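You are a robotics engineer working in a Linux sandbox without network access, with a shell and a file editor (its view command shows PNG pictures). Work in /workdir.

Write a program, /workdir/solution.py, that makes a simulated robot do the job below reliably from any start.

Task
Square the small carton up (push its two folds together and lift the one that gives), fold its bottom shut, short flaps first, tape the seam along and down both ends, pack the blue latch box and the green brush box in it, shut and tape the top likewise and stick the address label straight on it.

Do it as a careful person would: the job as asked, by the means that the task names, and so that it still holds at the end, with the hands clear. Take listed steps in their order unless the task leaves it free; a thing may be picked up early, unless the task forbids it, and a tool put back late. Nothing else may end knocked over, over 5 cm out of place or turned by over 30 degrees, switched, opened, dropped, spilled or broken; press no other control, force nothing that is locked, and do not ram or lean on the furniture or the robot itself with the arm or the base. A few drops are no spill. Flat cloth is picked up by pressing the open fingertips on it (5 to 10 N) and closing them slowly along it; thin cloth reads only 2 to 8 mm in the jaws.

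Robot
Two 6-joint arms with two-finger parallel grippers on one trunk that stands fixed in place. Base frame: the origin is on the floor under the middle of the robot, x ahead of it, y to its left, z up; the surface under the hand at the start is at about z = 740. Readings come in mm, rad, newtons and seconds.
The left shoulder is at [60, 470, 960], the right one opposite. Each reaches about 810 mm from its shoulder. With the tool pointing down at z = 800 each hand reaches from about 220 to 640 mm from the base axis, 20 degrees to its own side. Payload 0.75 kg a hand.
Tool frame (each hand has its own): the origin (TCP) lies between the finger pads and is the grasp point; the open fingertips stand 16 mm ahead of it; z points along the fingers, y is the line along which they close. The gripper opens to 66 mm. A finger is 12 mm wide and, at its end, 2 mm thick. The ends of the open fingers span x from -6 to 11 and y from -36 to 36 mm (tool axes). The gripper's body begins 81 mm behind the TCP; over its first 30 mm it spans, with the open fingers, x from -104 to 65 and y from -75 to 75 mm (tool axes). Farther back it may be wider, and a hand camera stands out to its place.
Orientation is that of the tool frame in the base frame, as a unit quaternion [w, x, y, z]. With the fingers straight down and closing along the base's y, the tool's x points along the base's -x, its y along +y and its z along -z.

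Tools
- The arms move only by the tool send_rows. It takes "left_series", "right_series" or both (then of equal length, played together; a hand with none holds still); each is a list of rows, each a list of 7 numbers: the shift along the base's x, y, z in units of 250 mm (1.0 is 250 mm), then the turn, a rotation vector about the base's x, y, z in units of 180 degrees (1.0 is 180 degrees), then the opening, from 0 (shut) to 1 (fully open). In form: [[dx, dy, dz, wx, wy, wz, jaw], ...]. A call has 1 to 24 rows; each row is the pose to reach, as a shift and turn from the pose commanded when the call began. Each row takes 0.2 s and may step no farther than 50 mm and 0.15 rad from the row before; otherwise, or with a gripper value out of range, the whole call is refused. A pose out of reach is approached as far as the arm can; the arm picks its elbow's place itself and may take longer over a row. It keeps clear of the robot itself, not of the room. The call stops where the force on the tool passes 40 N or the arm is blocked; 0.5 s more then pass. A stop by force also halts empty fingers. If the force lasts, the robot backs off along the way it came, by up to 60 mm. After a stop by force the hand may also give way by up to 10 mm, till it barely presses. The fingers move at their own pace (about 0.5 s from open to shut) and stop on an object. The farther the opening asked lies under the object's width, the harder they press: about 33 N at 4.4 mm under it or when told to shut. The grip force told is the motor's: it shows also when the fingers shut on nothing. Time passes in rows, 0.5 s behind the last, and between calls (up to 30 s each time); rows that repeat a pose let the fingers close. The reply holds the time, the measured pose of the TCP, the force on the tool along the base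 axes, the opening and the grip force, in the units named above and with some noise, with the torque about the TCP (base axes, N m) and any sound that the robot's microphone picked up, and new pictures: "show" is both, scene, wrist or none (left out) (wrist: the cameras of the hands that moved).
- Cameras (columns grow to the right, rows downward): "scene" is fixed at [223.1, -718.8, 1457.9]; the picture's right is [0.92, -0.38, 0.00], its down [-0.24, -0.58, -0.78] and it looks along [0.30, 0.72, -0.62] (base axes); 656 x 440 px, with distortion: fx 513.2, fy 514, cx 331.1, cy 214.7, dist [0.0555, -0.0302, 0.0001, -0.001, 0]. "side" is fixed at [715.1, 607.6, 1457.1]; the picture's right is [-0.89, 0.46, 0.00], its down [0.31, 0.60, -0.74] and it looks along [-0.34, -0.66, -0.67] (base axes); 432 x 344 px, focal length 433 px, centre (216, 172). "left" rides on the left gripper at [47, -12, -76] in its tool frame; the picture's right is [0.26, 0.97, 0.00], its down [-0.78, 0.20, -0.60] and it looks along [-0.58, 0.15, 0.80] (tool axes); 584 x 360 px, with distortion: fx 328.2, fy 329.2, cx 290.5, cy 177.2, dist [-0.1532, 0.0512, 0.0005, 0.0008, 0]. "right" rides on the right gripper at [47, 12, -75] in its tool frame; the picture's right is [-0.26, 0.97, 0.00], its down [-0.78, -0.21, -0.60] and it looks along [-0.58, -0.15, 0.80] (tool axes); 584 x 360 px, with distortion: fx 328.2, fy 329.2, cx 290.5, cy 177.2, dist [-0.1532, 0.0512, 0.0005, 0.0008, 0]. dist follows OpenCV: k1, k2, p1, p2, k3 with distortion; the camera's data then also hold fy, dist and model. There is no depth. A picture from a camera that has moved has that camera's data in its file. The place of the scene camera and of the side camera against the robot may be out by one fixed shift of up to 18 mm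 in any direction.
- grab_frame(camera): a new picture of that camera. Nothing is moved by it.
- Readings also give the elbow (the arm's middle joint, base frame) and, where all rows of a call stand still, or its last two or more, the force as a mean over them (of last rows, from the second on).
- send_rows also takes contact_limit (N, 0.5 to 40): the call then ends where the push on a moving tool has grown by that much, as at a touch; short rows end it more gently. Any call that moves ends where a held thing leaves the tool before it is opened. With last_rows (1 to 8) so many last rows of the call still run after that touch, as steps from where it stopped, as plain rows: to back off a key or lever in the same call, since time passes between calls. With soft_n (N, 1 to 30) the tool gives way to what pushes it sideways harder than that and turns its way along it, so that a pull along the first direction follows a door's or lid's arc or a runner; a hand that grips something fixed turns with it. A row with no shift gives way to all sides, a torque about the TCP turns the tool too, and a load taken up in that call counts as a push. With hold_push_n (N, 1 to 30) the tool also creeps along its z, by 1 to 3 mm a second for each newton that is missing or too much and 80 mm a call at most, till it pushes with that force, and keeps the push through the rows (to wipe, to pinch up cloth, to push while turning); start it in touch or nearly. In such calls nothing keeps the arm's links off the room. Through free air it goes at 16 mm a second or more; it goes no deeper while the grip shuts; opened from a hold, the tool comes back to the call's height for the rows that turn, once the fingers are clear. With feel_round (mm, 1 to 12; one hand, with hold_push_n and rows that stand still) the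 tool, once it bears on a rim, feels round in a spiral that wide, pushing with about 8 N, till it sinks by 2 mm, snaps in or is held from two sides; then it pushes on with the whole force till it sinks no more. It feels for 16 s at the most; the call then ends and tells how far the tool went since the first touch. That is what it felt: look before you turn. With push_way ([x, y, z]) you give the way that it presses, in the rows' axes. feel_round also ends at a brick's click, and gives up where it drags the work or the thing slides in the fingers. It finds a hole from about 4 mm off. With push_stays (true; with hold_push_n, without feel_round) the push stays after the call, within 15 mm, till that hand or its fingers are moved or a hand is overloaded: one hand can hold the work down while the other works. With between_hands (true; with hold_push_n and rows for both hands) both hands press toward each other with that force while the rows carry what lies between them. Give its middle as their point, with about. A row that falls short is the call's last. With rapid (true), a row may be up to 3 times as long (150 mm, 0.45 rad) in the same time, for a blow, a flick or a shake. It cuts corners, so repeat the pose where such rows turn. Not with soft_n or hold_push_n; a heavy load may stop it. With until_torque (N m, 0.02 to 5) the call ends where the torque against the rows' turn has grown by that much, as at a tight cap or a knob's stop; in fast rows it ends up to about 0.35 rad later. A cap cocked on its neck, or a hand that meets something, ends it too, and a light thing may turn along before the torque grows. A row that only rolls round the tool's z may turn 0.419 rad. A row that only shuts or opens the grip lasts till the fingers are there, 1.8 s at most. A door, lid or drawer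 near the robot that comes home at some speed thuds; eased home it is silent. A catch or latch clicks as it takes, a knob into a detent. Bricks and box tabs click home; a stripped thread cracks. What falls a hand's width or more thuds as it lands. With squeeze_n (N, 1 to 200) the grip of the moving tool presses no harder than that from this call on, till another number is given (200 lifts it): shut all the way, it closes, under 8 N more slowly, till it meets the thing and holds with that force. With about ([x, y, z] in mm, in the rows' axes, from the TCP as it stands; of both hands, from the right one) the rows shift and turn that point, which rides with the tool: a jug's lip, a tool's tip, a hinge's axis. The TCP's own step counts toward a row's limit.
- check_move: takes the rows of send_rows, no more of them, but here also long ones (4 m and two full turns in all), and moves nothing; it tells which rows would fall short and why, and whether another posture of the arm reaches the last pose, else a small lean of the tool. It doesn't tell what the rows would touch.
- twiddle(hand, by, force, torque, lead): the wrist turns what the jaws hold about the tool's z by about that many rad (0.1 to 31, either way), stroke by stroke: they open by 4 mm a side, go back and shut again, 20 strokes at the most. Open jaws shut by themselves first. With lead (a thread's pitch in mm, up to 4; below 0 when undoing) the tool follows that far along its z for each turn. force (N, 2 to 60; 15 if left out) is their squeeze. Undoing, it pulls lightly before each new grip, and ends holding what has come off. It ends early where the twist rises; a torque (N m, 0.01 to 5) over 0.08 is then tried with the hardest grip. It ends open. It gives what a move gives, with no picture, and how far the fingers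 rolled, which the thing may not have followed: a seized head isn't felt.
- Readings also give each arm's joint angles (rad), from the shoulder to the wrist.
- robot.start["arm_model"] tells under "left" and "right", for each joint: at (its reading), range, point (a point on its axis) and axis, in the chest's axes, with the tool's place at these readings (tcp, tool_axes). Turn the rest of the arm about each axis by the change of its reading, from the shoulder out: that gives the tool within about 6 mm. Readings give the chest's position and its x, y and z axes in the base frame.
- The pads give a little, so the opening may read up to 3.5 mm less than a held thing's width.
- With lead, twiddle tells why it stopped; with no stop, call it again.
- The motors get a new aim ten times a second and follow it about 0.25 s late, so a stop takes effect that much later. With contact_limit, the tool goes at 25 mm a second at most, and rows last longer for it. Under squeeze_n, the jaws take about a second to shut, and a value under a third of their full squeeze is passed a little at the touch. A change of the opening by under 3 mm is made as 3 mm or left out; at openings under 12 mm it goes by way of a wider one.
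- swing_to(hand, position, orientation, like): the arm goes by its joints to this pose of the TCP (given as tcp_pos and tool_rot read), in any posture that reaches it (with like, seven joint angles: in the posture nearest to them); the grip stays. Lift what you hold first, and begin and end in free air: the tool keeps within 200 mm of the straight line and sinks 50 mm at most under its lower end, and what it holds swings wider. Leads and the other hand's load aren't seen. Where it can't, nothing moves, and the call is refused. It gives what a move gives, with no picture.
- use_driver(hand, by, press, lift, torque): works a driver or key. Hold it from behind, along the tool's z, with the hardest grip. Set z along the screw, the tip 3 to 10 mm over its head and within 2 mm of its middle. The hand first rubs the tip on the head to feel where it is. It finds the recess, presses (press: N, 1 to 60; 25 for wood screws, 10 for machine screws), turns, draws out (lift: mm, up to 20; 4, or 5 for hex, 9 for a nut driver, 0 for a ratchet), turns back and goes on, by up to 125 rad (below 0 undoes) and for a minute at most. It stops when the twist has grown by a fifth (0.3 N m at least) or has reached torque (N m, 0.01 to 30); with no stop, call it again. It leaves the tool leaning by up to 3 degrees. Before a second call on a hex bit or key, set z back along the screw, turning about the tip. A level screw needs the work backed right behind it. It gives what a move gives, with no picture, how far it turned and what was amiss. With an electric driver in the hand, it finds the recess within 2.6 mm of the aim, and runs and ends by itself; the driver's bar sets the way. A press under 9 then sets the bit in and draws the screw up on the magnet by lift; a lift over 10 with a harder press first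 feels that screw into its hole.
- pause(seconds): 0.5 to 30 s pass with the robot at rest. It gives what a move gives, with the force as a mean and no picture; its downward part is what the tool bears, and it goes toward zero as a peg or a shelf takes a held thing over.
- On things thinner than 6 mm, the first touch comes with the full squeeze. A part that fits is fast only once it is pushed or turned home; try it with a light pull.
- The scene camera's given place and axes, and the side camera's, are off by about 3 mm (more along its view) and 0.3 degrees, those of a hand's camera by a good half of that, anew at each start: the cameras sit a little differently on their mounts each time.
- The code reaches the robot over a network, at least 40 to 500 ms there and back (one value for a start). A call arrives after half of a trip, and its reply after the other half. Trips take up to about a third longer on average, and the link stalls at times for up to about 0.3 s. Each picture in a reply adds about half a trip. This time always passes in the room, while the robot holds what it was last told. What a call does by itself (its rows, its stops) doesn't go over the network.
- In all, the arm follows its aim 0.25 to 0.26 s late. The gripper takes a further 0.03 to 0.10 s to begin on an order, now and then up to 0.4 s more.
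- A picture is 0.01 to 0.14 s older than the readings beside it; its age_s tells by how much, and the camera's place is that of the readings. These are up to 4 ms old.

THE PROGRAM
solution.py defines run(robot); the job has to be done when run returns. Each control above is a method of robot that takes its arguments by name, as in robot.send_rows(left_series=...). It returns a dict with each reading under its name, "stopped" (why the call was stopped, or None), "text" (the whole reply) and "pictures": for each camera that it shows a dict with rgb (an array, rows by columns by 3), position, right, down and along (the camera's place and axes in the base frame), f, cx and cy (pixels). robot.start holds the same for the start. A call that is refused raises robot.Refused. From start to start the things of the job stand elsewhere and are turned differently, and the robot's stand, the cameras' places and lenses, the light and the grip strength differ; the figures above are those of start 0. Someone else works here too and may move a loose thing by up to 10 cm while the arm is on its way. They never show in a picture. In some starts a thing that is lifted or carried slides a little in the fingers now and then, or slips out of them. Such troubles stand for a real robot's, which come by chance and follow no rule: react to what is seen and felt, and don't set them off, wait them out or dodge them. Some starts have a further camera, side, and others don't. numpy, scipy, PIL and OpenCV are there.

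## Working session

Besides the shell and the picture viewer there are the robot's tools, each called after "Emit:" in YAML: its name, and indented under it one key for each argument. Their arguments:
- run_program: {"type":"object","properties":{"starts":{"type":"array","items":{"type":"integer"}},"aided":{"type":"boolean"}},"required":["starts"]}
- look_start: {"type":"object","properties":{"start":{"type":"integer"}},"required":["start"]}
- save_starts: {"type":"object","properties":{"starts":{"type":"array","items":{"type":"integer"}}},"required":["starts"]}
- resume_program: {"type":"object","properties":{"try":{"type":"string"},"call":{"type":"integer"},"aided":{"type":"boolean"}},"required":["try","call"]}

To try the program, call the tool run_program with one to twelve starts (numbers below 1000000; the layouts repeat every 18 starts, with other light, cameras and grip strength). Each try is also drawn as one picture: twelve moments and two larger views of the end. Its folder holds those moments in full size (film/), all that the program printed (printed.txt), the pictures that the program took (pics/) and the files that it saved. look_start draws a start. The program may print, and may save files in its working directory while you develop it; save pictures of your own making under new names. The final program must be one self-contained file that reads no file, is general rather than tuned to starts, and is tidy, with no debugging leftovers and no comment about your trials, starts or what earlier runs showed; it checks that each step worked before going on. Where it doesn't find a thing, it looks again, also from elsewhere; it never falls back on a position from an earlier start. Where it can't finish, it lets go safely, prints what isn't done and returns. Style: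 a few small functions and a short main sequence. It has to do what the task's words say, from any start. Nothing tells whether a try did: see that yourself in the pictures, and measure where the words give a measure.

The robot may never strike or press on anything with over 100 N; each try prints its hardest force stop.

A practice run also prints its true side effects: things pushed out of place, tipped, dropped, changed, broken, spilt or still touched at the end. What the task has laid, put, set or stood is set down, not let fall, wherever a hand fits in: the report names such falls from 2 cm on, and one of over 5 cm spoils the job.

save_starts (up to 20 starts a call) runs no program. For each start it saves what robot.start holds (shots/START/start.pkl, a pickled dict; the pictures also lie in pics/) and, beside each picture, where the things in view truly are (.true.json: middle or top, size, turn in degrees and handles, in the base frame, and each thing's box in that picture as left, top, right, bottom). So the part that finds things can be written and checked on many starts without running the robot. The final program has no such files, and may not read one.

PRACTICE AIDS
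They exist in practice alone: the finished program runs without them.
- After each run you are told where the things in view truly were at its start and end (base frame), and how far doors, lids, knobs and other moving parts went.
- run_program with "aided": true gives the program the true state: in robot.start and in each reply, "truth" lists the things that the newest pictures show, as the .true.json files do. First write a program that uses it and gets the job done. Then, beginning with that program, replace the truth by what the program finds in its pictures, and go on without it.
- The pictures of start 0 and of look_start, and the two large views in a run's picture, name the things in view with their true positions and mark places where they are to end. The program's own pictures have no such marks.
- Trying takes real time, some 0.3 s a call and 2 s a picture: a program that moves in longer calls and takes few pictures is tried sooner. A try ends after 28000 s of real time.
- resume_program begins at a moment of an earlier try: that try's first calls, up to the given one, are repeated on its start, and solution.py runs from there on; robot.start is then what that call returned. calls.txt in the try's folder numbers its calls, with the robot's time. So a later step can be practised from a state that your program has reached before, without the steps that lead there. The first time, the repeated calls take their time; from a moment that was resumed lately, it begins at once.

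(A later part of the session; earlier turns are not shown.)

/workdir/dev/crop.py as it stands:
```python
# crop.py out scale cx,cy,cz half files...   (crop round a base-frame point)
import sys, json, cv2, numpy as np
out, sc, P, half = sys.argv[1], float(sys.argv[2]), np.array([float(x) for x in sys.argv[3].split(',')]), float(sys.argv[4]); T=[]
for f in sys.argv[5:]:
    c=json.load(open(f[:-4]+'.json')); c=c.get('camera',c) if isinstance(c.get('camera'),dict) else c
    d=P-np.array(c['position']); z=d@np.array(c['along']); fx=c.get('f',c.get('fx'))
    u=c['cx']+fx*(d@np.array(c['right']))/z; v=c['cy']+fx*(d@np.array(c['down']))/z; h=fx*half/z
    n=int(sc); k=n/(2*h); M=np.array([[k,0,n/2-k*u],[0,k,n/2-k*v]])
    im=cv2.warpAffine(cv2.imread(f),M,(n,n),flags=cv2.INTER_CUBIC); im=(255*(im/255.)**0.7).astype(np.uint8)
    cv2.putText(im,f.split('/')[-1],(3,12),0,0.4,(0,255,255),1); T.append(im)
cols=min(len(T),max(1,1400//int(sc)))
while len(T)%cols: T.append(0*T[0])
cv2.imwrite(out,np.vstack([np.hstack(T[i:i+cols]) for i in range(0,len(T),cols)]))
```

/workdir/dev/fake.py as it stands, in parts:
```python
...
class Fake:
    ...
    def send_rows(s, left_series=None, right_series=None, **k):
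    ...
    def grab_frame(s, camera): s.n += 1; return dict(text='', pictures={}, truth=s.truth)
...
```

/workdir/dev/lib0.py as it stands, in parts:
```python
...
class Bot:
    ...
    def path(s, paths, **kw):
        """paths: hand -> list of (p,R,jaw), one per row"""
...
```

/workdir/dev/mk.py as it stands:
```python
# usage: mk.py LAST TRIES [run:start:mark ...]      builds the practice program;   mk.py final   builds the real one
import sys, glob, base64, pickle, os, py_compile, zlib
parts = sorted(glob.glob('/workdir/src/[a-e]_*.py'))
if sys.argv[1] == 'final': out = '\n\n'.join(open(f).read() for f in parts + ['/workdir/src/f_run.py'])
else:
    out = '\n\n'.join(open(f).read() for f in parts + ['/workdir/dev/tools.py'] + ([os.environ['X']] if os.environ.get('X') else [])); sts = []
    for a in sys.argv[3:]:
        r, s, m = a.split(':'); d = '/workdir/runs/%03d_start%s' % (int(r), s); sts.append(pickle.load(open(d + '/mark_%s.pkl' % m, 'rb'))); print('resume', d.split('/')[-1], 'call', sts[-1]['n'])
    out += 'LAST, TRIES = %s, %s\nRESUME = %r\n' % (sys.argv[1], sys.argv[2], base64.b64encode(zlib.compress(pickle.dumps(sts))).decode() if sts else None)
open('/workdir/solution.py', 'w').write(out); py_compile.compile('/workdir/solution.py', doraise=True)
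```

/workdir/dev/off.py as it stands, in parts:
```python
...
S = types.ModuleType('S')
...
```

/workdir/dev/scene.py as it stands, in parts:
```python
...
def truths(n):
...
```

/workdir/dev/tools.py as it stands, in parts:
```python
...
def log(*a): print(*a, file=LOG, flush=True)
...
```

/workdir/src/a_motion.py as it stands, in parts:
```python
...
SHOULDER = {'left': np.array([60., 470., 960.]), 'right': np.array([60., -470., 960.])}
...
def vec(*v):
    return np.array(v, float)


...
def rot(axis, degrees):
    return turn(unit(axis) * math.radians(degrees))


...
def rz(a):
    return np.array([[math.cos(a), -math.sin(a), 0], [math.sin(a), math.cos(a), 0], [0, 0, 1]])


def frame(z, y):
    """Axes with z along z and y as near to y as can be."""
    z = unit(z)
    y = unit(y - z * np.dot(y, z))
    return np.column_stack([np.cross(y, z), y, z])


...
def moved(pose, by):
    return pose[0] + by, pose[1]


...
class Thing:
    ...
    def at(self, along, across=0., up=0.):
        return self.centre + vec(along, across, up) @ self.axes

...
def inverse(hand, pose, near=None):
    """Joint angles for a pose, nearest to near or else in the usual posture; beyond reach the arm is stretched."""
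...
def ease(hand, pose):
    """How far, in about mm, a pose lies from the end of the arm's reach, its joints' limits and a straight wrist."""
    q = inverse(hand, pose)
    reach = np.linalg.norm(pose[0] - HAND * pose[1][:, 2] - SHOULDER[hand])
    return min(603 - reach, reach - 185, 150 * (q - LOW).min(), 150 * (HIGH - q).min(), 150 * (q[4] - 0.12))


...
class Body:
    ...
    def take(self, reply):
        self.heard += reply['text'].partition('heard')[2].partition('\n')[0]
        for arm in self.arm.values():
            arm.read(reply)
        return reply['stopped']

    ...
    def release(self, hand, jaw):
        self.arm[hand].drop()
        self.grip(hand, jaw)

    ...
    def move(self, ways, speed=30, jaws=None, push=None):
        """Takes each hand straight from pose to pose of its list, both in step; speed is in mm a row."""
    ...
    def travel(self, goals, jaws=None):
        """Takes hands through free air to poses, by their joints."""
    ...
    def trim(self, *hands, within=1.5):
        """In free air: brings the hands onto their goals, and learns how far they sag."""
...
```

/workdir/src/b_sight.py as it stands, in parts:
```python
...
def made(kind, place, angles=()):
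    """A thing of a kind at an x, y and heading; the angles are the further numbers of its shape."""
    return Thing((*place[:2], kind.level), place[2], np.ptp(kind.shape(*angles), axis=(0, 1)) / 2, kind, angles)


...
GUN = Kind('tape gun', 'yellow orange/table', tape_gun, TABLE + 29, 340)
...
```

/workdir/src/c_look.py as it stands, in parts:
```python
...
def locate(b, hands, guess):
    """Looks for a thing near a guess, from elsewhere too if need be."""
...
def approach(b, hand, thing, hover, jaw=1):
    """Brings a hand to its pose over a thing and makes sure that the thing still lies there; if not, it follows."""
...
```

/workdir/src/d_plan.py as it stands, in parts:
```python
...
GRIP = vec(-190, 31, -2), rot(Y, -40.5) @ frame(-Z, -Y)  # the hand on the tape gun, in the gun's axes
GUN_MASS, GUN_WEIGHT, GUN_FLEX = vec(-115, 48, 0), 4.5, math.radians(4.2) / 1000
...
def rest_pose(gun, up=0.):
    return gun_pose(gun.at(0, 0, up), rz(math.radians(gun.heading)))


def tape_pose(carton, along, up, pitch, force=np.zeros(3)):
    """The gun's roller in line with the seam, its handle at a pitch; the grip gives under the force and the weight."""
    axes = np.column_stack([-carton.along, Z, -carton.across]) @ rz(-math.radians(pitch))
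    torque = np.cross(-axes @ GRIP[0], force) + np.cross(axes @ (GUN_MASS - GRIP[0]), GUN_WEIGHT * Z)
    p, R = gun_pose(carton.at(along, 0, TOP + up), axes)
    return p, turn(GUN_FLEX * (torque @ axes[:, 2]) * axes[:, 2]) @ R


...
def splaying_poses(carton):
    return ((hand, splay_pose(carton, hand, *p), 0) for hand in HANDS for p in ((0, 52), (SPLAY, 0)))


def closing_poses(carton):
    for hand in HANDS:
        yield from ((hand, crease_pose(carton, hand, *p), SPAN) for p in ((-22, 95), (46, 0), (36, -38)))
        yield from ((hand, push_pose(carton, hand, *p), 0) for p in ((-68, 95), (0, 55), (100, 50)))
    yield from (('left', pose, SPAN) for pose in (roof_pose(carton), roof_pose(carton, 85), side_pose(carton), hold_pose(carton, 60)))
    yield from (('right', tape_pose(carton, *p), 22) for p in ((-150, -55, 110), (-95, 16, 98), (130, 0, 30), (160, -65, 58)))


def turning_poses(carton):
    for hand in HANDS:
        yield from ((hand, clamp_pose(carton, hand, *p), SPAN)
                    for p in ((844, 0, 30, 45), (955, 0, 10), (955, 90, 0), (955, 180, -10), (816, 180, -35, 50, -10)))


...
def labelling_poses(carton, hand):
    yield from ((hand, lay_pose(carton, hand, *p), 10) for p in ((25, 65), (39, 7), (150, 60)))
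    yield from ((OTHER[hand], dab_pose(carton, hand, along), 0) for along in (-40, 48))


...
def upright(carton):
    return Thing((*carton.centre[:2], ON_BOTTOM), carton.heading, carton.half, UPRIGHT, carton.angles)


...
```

View /workdir/tmp/a.png

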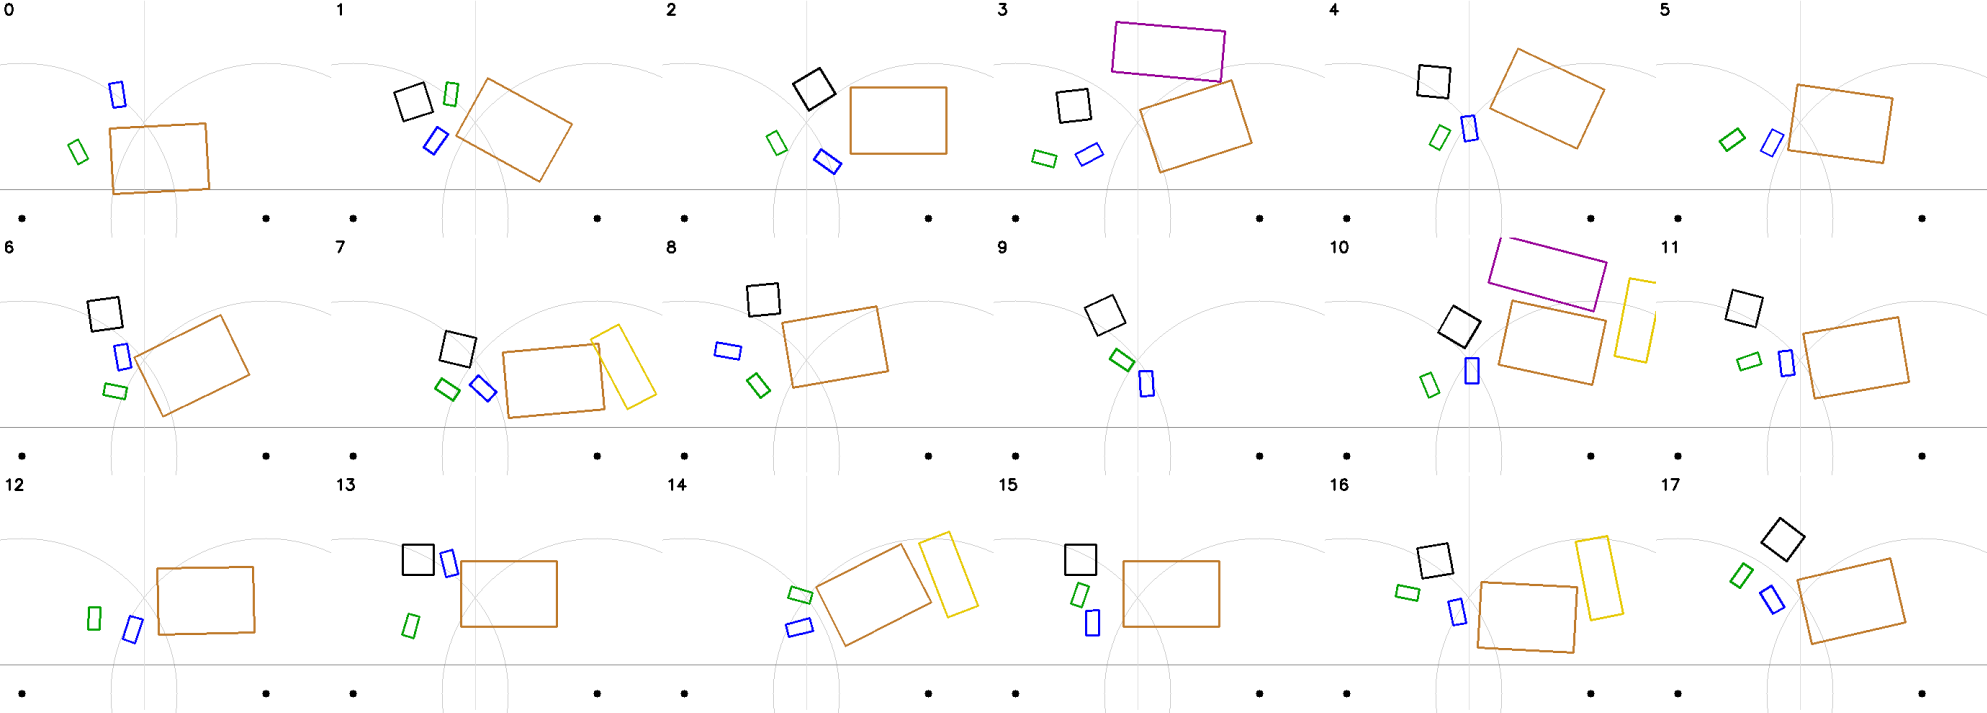

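```bash
cd /workdir && cat > tmp/t1.py <<'E'
import sys; sys.path.insert(0,'dev')
from off import *
from scene import truths
for s in range(18):
    t=truths(s).get('yellow tape gun')
    if not t: continue
    G=S.rz(np.radians(t['yaw'])); o=np.array(t['centre'])-G@[-141.5,50.5,0]
    out=[]
    for L in (40.5,30,20,10):
        pose=(o+G@S.GRIP[0], G@S.rot(S.Y,-L)@S.frame(-S.Z,-S.Y))
        out.append('%d:%s/%d r%d'%(L,np.degrees(S.inverse('right',pose))[3:].round().astype(int),np.degrees(S.inverse('right',S.moved(pose,130*S.Z)))[4],np.linalg.norm(pose[0]-200*pose[1][:,2]-S.SHOULDER['right'])))
    print(s,t['yaw'],*out)
E
python3 tmp/t1.py
cat > tmp/x.py <<'E'
def gun_test(b):
    arm = b.right
    gun = approach(b, 'right', b.found[GUN.name], lambda gun: rest_pose(gun, 90))
    def pose(u, L, up=0): G = rz(math.radians(gun.heading)); return gun.at(0, 0, up) + G @ vec(u, 31, -2), G @ rot(Y, -L) @ frame(-Z, -Y)
    for u, L, sq in ((-190, 25, 15), (-183, 25, 15), (-198, 25, 15), (-190, 25, 200), (-190, 15, 20)):
        log('TEST', u, L, sq)
        b.move({'right': pose(u, L, 40)}, 25); b.trim('right'); b.move({'right': pose(u, L)}, 10)
        b.take(b.robot.send_rows(right_series=[[0] * 7] * 8, squeeze_n=sq)); arm.jaw = 0
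        arm.weight, arm.mass = GUN_WEIGHT, (GUN_MASS - GRIP[0]) @ GRIP[1]
        b.move({'right': pose(u, L, 70)}, 8)
        b.move({'right': pose(u, L, 145)}, 8)
        b.take(b.robot.send_rows(right_series=[[0] * 7] * 4, squeeze_n=200))
        b.robot.grab_frame(camera='scene')
        b.move({'right': pose(u, 45, 145)}, 8)
        b.move({'right': pose(u, L, 110)}, 12)
        b.move({'right': pose(u, L, 20)}, 8); arm.weight = 0
        b.move({'right': pose(u, L, 0)}, 5)
        b.release('right', 1)
        b.move({'right': pose(u, L, 40)}, 20)
        gun = approach(b, 'right', gun, lambda gun: rest_pose(gun, 90))
JOB = JOB[:1] + (('gun test', gun_test),)
E
X=tmp/x.py python3 dev/mk.py 1 1 48:13:1
```

```text
0 34.0 40:[102  35  22]/40 r254 30:[84 24 45]/39 r267 20:[51 20 83]/42 r286 10:[ 17  24 119]/49 r308
1 -6.0 40:[173  31   2]/4 r225 30:[168  11   7]/19 r252 20:[ 13   6 163]/33 r283 10:[  2  21 175]/46 r316
2 37.0 40:[51 57 58]/68 r470 30:[39 52 70]/66 r470 20:[26 50 82]/66 r474 10:[13 51 95]/68 r480
3 3.0 40:[158  29   7]/11 r237 30:[140  12  26]/21 r263 20:[ 32   9 136]/34 r293 10:[  5  23 163]/47 r325
4 21.0 40:[76 36 54]/44 r386 30:[53 31 79]/46 r400 20:[ 30  34 103]/51 r418 10:[ 12  40 122]/59 r439
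5 5.0 40:[159  21  11]/9 r297 30:[108   5  63]/23 r324 20:[ 12  15 159]/37 r355 10:[  3  30 169]/51 r388
6 18.0 40:[105  32  29]/34 r287 30:[80 22 58]/35 r304 20:[ 41  21 100]/42 r326 10:[ 13  28 130]/50 r352
7 28.0 40:[83 39 29]/48 r284 30:[69 30 49]/46 r292 20:[45 26 77]/47 r304 10:[ 18  28 106]/51 r321
8 -10.0 40:[-159   27   -8]/10 r252 30:[-138   10  -30]/21 r279 20:[ -23   10 -146]/35 r309 10:[  -4   24 -166]/48 r342
9 -8.0 40:[167  24   6]/7 r271 30:[145   6  29]/21 r299 20:[ 11  12 163]/35 r329 10:[  2  27 172]/49 r363
10 -11.0 40:[124  12  44]/16 r386 30:[ 34  13 135]/30 r413 20:[ 10  27 159]/45 r444 10:[  3  42 166]/60 r476
11 9.0 40:[132  23  25]/19 r303 30:[87 12 72]/27 r328 20:[ 26  18 134]/39 r356 10:[  7  30 154]/51 r387
13 10.0 40:[148  30   9]/16 r237 30:[128  13  33]/23 r261 20:[ 40  10 122]/35 r290 10:[  8  23 156]/47 r322
14 21.0 40:[94 29 44]/35 r342 30:[64 23 76]/38 r361 20:[ 31  26 111]/45 r383 10:[ 11  35 132]/55 r409
15 10.0 40:[148  30   9]/16 r237 30:[128  13  33]/23 r261 20:[ 40  10 122]/35 r290 10:[  8  23 156]/47 r322
16 11.0 40:[132  25  22]/20 r291 30:[93 13 64]/27 r315 20:[ 29  16 129]/38 r343 10:[  8  29 152]/50 r374
17 22.0 40:[102  28  39]/31 r329 30:[69 21 75]/35 r349 20:[ 32  24 114]/43 r373 10:[ 10  33 137]/54 r400
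resume 048_start13 call 57
```

```bash
cd /workdir && cat > tmp/x.py <<'E'
def gun_test(b):
    arm = b.right
    def pose(u, L, up=0): G = rz(math.radians(gun.heading)); return gun.at(0, 0, up) + G @ vec(u, 31, -2), G @ rot(Y, -L) @ frame(-Z, -Y)
    gun = b.found[GUN.name]
    for u, L, sq in ((-190, 10, 200), (-190, 10, 16), (-182, 10, 16), (-198, 10, 16), (-190, 5, 22)):
        gun = locate(b, ['right'], gun)
        log('TEST', u, L, sq)
        b.travel({'right': pose(u, L, 60)}, {'right': 1}); b.trim('right'); b.move({'right': pose(u, L)}, 10)
        b.take(b.robot.send_rows(right_series=[[0] * 7] * 8, squeeze_n=sq)); arm.jaw = 0
        arm.weight, arm.mass = GUN_WEIGHT, (GUN_MASS - GRIP[0]) @ GRIP[1]
        b.move({'right': pose(u, L, 80)}, 8)
        b.move({'right': pose(u, L, 130)}, 8)
        b.move({'right': pose(u, L, 180)}, 8)
        b.take(b.robot.send_rows(right_series=[[0] * 7] * 4, squeeze_n=200))
        b.robot.grab_frame(camera='scene')
        b.move({'right': pose(u, 35, 180)}, 8)
        b.move({'right': pose(u, L, 150)}, 12)
        b.move({'right': pose(u, L, 20)}, 8); arm.weight = 0
        b.move({'right': pose(u, L, 0)}, 5)
        b.release('right', 1)
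        b.move({'right': pose(u, L, 60)}, 20)
JOB = JOB[:1] + (('gun test', gun_test),)
E
X=tmp/x.py python3 dev/mk.py 1 1 48:13:1
```

```text
resume 048_start13 call 57
```

Emit:
resume_program:
  try: "048_start13"
  call: 57
  aided: true

```text
start 13: the program ran to its end; ended at 407 s after 85 calls; force stops 0; side effects: none; picture: runs/049_start13/film.png
truly, at the start (base frame, mm): small carton middle [445.0, -55.0, 742.0], turned -90.0 degrees; blue latch box middle [562.0, 100.0, 760.0], turned -76.0 degrees; small carton inside top [400.0, -55.0, 818.0], turned -90.0 degrees; green brush box middle [321.0, 248.0, 756.0], turned -106.0 degrees; address label middle [550.0, 220.0, 815.0], turned -90.0 degrees; label feeder middle [576.0, 220.0, 777.0], turned -90.0 degrees; small carton back bottom flap middle [356.0, -205.0, 751.0], turned to 0.0 degrees (shut 90.0, open 0.0); small carton front bottom flap middle [356.0, -55.0, 742.0], turned to 0.0 degrees (shut 90.0, open 0.0); small carton left bottom flap middle [360.0, -20.0, 748.0], turned to 0.0 degrees (shut 90.0, open 0.0); small carton left wall middle [445.0, -20.0, 748.0], turned to 2.0 degrees (shut 90.0, open 0.0); small carton back wall middle [445.0, -205.0, 751.0], turned to 178.0 degrees (shut 90.0, open 0.0); small carton left top flap middle [530.0, -20.0, 748.0], turned to 0.0 degrees (shut 90.0, open 0.0); small carton back top flap middle [534.0, -205.0, 751.0], turned to 0.0 degrees (shut 90.0, open 0.0); small carton front top flap middle [534.0, -55.0, 742.0], turned to 0.0 degrees (shut 90.0, open 0.0)
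truly, at the end (base frame, mm): small carton middle [445.0, -55.0, 742.0], turned -90.0 degrees; blue latch box middle [562.0, 100.0, 760.0], turned -76.0 degrees; small carton inside top [400.0, -55.0, 818.0], turned -90.0 degrees; green brush box middle [321.0, 248.0, 756.0], turned -106.0 degrees; address label middle [550.0, 220.0, 815.0], turned -90.0 degrees; yellow tape gun middle [464.0, -490.0, 769.0], turned 8.0 degrees; small carton right bottom flap middle [360.0, -240.0, 744.0], turned to -0.0 degrees (shut 90.0, open 0.0); small carton back wall middle [445.0, -205.0, 751.0], turned to 178.0 degrees (shut 90.0, open 0.0); small carton back bottom flap middle [356.0, -205.0, 751.0], turned to 0.0 degrees (shut 90.0, open 0.0); small carton back top flap middle [534.0, -205.0, 751.0], turned to 0.0 degrees (shut 90.0, open 0.0); label feeder middle [576.0, 220.0, 777.0], turned -90.0 degrees; empty tape core middle [610.0, -860.0, 984.0], turned 90.0 degrees
truly, parts that move: small carton back bottom flap turns from 90 (shut) to 0 (open) degrees: 0 at the start, 0 to 0 on the way, 0 at the end; small carton front bottom flap turns from 90 (shut) to 0 (open) degrees: 0 at the start, 0 to 0 on the way, 0 at the end; small carton left bottom flap turns from 90 (shut) to 0 (open) degrees: 0 at the start, 0 to 0 on the way, 0 at the end; small carton left wall turns from 90 (shut) to 0 (open) degrees: 2 at the start, 2 to 2 on the way, 2 at the end; small carton back wall turns from 90 (shut) to 0 (open) degrees: 178 at the start, 178 to 178 on the way, 178 at the end; small carton left top flap turns from 90 (shut) to 0 (open) degrees: 0 at the start, 0 to 0 on the way, 0 at the end; small carton back top flap turns from 90 (shut) to 0 (open) degrees: 0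 at the start, 0 to 0 on the way, 0 at the end; small carton front top flap turns from 90 (shut) to 0 (open) degrees: 0 at the start, 0 to 0 on the way, 0 at the end
```

```bash
cd /workdir && grep -E "TEST|SEE|STOP|heard" runs/049_start13/log.txt | cut -c1-150; python3 dev/gunlog.py 49 13 0 400 | sed 's/\. / /g; s/\.\]/]/g; s/roller.*|//' | grep -v "trim\|travel"
```

```text
   SEE tape gun guess (600 -505 10) -> [ 600.2 -508.8    9.2]  True 0.95 287 ('true', [459.0, -476.0, 769.0], 10.0, 0)
TEST -190 10 200
   SEE tape gun guess (600 -509 9) -> [ 598.4 -510.9    9.2]  True 0.95 301 ('true', [458.0, -478.0, 769.0], 10.0, 0)
TEST -190 10 16
   SEE tape gun guess (598 -511 9) -> [ 600.1 -513.8    9. ]  True 0.95 266 ('true', [459.0, -481.0, 769.0], 10.0, 0)
TEST -182 10 16
   SEE tape gun guess (600 -514 9) -> [ 603.3 -516.7    8.6]  True 0.95 266 ('true', [463.0, -483.0, 769.0], 10.0, 0)
TEST -198 10 16
   SEE tape gun guess (603 -517 9) -> [ 604.4 -522.8    8. ]  True 0.95 280 ('true', [464.0, -487.0, 769.0], 9.0, 0)
TEST -190 5 22
#65 gun_test      in grip rot[ -0 -31   1] tcp[-198   27   -3] F[-1 -0 -1] g66.0 
#66 gun_test      in grip rot[ -0 -31   1] tcp[-197   29   -2] F[ 0 -2 -0] g21.8 
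#67 gun_test      in grip rot[ -0 -30   1] tcp[-197   30   -3] F[-0  3 -5] g21.8 
#68 gun_test      in grip rot[ -0 -30   1] tcp[-197   30   -2] F[ 0 -1 -6] g21.8 
#69 gun_test      in grip rot[ -0 -30   1] tcp[-197   30   -2] F[ 1  1 -6] g21.8 
#70 gun_test      in grip rot[ -0 -30   1] tcp[-197   30   -3] F[ 0  1 -5] g21.8 
#72 gun_test      in grip rot[ 12 -27   4] tcp[-197   30    3] F[-0  1 -6] g21.8 
#73 gun_test      in grip rot[ -0 -30   1] tcp[-197   30   -2] F[-0 -3 -6] g21.8 
#74 gun_test      in grip rot[ -1 -30   1] tcp[-197   30   -2] F[ 0  1 -4] g21.8 
#75 gun_test      in grip rot[  0 -31   1] tcp[-196   29   -2] F[ 0 -4  4] g21.8 
#76 grip          in grip rot[  0 -30   1] tcp[-196   30   -2] F[-1  0  0] g66.0 
#77 gun_test      in grip rot[ -0 -30   1] tcp[-195   29   58] F[-1 -1 -2] g66.0 
#81 gun_test      in grip rot[ -0 -31   2] tcp[-200   27   -4] F[ 0 -2 -1] g66.0 
#82 gun_test      in grip rot[ -0 -31   2] tcp[-199   30   -3] F[-0 -2 -0] g21.8 
#83 gun_test      in grip rot[-0 -4  0] tcp[-201   29   -9] F[-1  1 -5] g21.8 
#84 gun_test      in grip rot[-4 10  1] tcp[-202   31  -13] F[ 1 -2 -6] g21.8 
#85 gun_test      in grip rot[-1 11  1] tcp[-202   29  -13] F[ 0 -3 -6] g21.8 
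#86 gun_test      in grip rot[-1 11  1] tcp[-201   29  -13] F[-0 -3 -5] g21.8 
#88 gun_test      in grip rot[ 0 11  1] tcp[-204   29  -11] F[ 0  2 -3] g21.8 
#89 gun_test      in grip rot[-1 11  0] tcp[-202   29  -13] F[-1 -1 -5] g21.8 
#90 gun_test      in grip rot[ -1 -23   1] tcp[-200   29   -4] F[ 1  1 -4] g21.8 
#91 gun_test      in grip rot[ -1 -30   0] tcp[-198   30   -3] F[-0  1 -0] g21.8 
#92 grip          in grip rot[  0 -31   1] tcp[-198   30   -2] F[-0  1 -1] g65.7 
#93 gun_test      in grip rot[  0 -30   1] tcp[-198   30   58] F[-0  1 -1] g65.7 
#97 gun_test      in grip rot[ -0 -31   1] tcp[-190   28   -3] F[-1 -1 -2] g65.7 
#98 gun_test      in grip rot[ -0 -31   2] tcp[-191   30   -2] F[-1 -2 -0] g21.8 
#99 gun_test      in grip rot[-4 -4  0] tcp[-194   30   -8] F[-1  2 -4] g21.8 
#100 gun_test      in grip rot[ 1 10  1] tcp[-195   29  -10] F[ 0  2 -5] g21.8 
#101 gun_test      in grip rot[-1 12  0] tcp[-195   29  -11] F[ 0  4 -4] g21.8 
#102 gun_test      in grip rot[-1 12  0] tcp[-195   29  -11] F[-1  2 -4] g21.8 
#104 gun_test      in grip rot[-2 12  1] tcp[-197   29   -9] F[ 0  3 -4] g21.4 
#105 gun_test      in grip rot[-2 12  1] tcp[-196   29  -11] F[-1 -0 -5] g21.8 
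#106 gun_test      in grip rot[ -1 -23   0] tcp[-194   30   -2] F[-0  2 -2] g21.8 
#107 gun_test      in grip rot[ -0 -31   0] tcp[-193   30   -1] F[-1 -1  4] g21.8 
#108 grip          in grip rot[ -0 -30   1] tcp[-192   29   -0] F[ 0 -3 -1] g65.7 
#109 gun_test      in grip rot[ -0 -30   1] tcp[-192   30   59] F[-1  2 -1] g65.7 
#114 gun_test      in grip rot[ -0 -31   1] tcp[-206   27   -3] F[ 0 -1 -2] g65.7 
#115 gun_test      in grip rot[ -0 -31   2] tcp[-207   30   -3] F[-0  1 -1] g22.1 
#116 gun_test      in grip rot[-1 -5  1] tcp[-210   30   -9] F[ 0 -1 -5] g21.8 
#117 gun_test      in grip rot[ 2 13  0] tcp[-210   29  -13] F[ 1  0 -6] g21.8 
#118 gun_test      in grip rot[-2 13  1] tcp[-210   30  -13] F[-0  2 -4] g21.8 
#119 gun_test      in grip rot[ 2 13  0] tcp[-209   29  -13] F[ 1 -2 -6] g21.8 
#121 gun_test      in grip rot[-3 13  1] tcp[-211   30  -11] F[-0 -0 -4] g21.8 
#122 gun_test      in grip rot[-3 13  1] tcp[-209   30  -13] F[ 0  0 -4] g21.8 
#123 gun_test      in grip rot[ -1 -23   0] tcp[-208   29   -4] F[-0  1 -2] g21.8 
#124 gun_test      in grip rot[ -1 -31   0] tcp[-206   30   -2] F[-0 -2  1] g21.8 
#125 grip          in grip rot[  0 -31   1] tcp[-206   29   -2] F[-1  1 -1] g66.0 
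#126 gun_test      in grip rot[  0 -30   0] tcp[-205   30   59] F[-0  2 -2] g66.0 
#130 gun_test      in grip rot[ -0 -36   1] tcp[-198   27   -3] F[ 1 -1 -0] g66.0 
#131 gun_test      in grip rot[ -1 -36   2] tcp[-198   30   -2] F[-0  2 -0] g21.8 
#132 gun_test      in grip rot[ -2 -10   1] tcp[-200   29   -8] F[-1  1 -4] g21.8 
#133 gun_test      in grip rot[ 0 10  0] tcp[-201   29  -13] F[-2  1 -4] g21.8 
#134 gun_test      in grip rot[-4 11  1] tcp[-201   30  -13] F[-1  2 -5] g21.8 
#135 gun_test      in grip rot[-1 11  1] tcp[-201   30  -13] F[-0  1 -5] g21.8 
#137 gun_test      in grip rot[-0 11  1] tcp[-204   29  -10] F[-1 -0 -5] g21.8 
#138 gun_test      in grip rot[-4 10  1] tcp[-201   30  -13] F[-0  1 -4] g21.8 
#139 gun_test      in grip rot[ -3 -29   0] tcp[-199   30   -4] F[ 0 -1 -3] g21.8 
#140 gun_test      in grip rot[ -0 -36   0] tcp[-197   30   -2] F[ 0 -3 -0] g21.8 
#141 grip          in grip rot[ -0 -35   0] tcp[-197   29   -2] F[ 0 -3 -1] g66.0 
#142 gun_test      in grip rot[ -0 -36   0] tcp[-196   29   58] F[ 0  2 -2] g66.0 
```

```bash
cd /workdir && ls runs/049_start13/pics | grep png | tr '\n' ' '; ls runs/03[0-5]_start13/pics | grep png | tr '\n' ' ' | cut -c1-1500; python3 dev/crop.py tmp/a.png 460 590,-495,775 90 runs/049_start13/pics/*_right.png
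```

```text
082_right.png 096_scene.png 105_right.png 114_scene.png 123_right.png 132_scene.png 141_right.png 151_scene.png 160_right.png 169_scene.png 118_side.png 119_scene.png 132_scene.png 133_side.png 145_scene.png 147_scene.png 150_scene.png 151_side.png 143_scene.png 148_side.png 152_side.png 155_side.png 156_scene.png 158_side.png 159_scene.png 161_scene.png 162_scene.png 168_side.png 169_scene.png 174_scene.png 176_scene.png 177_side.png 185_scene.png 187_scene.png 188_side.png 162_scene.png 163_scene.png 173_side.png 174_scene.png 178_scene.png 180_scene.png 181_side.png 189_scene.png 191_scene.png 192_side.png 162_scene.png 163_scene.png 178_scene.png 186_scene.png 189_scene.png 190_side.png 175_scene.png 183_scene.png 186_scene.png 189_scene.png 190_side.png 
```

View /workdir/tmp/a.png

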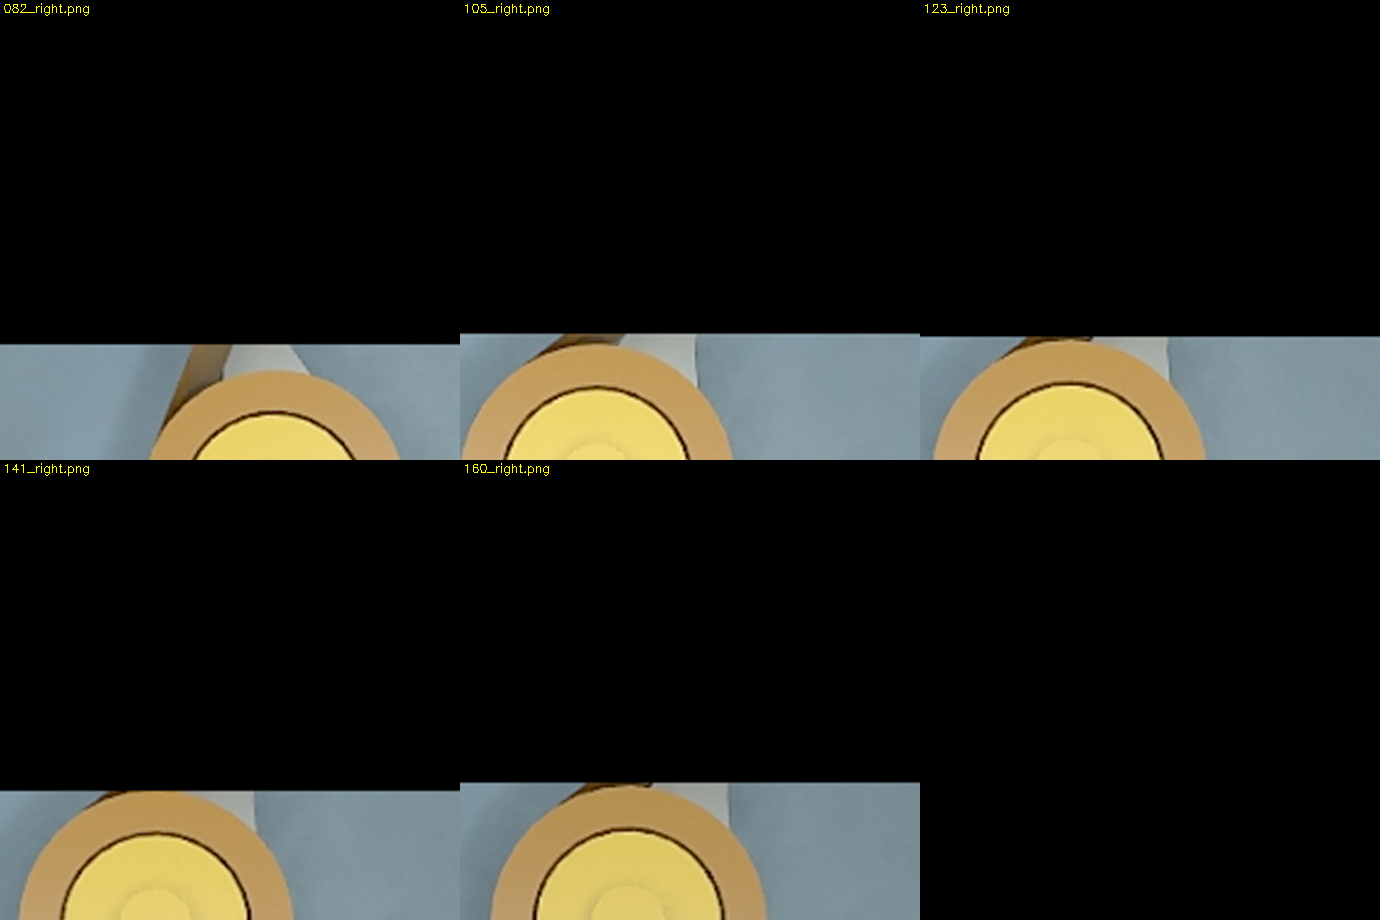

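```bash
cd /workdir && cat > tmp/t1.py <<'E'
import sys; sys.path.insert(0,'dev')
from off import *
np.set_printoptions(precision=0)
def show(W):
    c=S.made(S.INVERTED,W,[90]); o={}
    for name,cc in(('inv',c),('up',S.upright(c))):
        o[name+' gun']=[round(S.ease('right',S.tape_pose(cc,*p))) for p in ((-150,-55,110),(-95,16,98),(130,0,30),(126,-52,30),(160,-45,58))]
        o[name+' q5']=[round(np.degrees(S.inverse('right',S.tape_pose(cc,*p))[4])) for p in ((-150,-55,110),(-95,16,98),(130,0,30),(126,-52,30),(160,-45,58))]
        o[name]=min((round(S.ease(h,p)),h[0],i) for i,(h,p,g) in enumerate(S.closing_poses(cc)) if i<16)
    for n,f in(('turn',S.turning_poses(c)),('splay',S.splaying_poses(c)),('label',S.labelling_poses(S.upright(c),'left')),('labelR',S.labelling_poses(S.upright(c),'right'))):
        o[n]=min((round(S.ease(h,p)),h[0],i) for i,(h,p,g) in enumerate(f))
    print(W,str(o).replace("'",''))
show((370,-65,137))
S.GRIP=S.vec(-194,31,-11),S.rot(S.Y,-52)@S.frame(-S.Z,-S.Y)
for W in((370,-65,137),(370,-90,137),(370,-65,145),(360,-80,145),(370,-65,152),(350,-70,150),(340,-80,140)): show(W)
E
python3 tmp/t1.py
```

```text
(370, -65, 137) {inv gun: [112, 100, 16, 30, 60], inv q5: [50, 45, 88, 85, 70], inv: (14, r, 6), up gun: [95, 69, 30, 36, 83], up q5: [43, 33, 84, 82, 64], up: (42, r, 6), turn: (28, l, 3), splay: (34, r, 3), label: (58, l, 0), labelR: (29, l, 4)}
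(370, -65, 137) {inv gun: [84, 79, -32, -18, 14], inv q5: [64, 63, 102, 100, 87], inv: (14, r, 6), up gun: [111, 112, -17, -9, 39], up q5: [54, 50, 99, 97, 77], up: (42, r, 6), turn: (28, l, 3), splay: (34, r, 3), label: (58, l, 0), labelR: (29, l, 4)}
(370, -90, 137) {inv gun: [89, 88, -8, 7, 37], inv q5: [65, 63, 102, 98, 83], inv: (25, r, 6), up gun: [116, 114, 7, 15, 63], up q5: [56, 50, 97, 93, 74], up: (54, r, 6), turn: (25, l, 3), splay: (23, r, 3), label: (56, l, 0), labelR: (7, l, 4)}
(370, -65, 145) {inv gun: [44, 56, 17, 32, 55], inv q5: [73, 69, 93, 90, 76], inv: (-9, r, 6), up gun: [70, 96, 33, 41, 81], up q5: [63, 56, 89, 86, 68], up: (18, r, 6), turn: (-6, l, 3), splay: (59, l, 0), label: (75, l, 0), labelR: (-3, r, 2)}
(360, -80, 145) {inv gun: [57, 69, 30, 45, 68], inv q5: [72, 68, 93, 90, 75], inv: (5, r, 6), up gun: [83, 110, 46, 51, 95], up q5: [62, 55, 89, 86, 67], up: (33, r, 6), turn: (-13, l, 3), splay: (52, l, 0), label: (70, r, 4), labelR: (13, r, 2)}
(370, -65, 152) {inv gun: [11, 36, 62, 78, 91], inv q5: [83, 75, 85, 82, 68], inv: (-29, r, 6), up gun: [35, 74, 80, 69, 119], up q5: [72, 61, 81, 79, 60], up: (-2, r, 6), turn: (7, l, 2), splay: (61, l, 0), label: (84, r, 4), labelR: (-36, r, 2)}
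(350, -70, 150) {inv gun: [39, 58, 50, 65, 84], inv q5: [76, 70, 90, 86, 72], inv: (-6, r, 6), up gun: [65, 98, 66, 63, 112], up q5: [66, 58, 85, 82, 64], up: (22, r, 6), turn: (7, l, 4), splay: (66, l, 0), label: (75, r, 4), labelR: (-8, r, 2)}
(340, -80, 140) {inv gun: [98, 97, -4, 10, 42], inv q5: [64, 63, 103, 98, 83], inv: (35, r, 6), up gun: [124, 112, 11, 19, 67], up q5: [55, 50, 97, 94, 74], up: (43, r, 9), turn: (2, l, 3), splay: (12, r, 3), label: (59, r, 4), labelR: (30, l, 4)}
```

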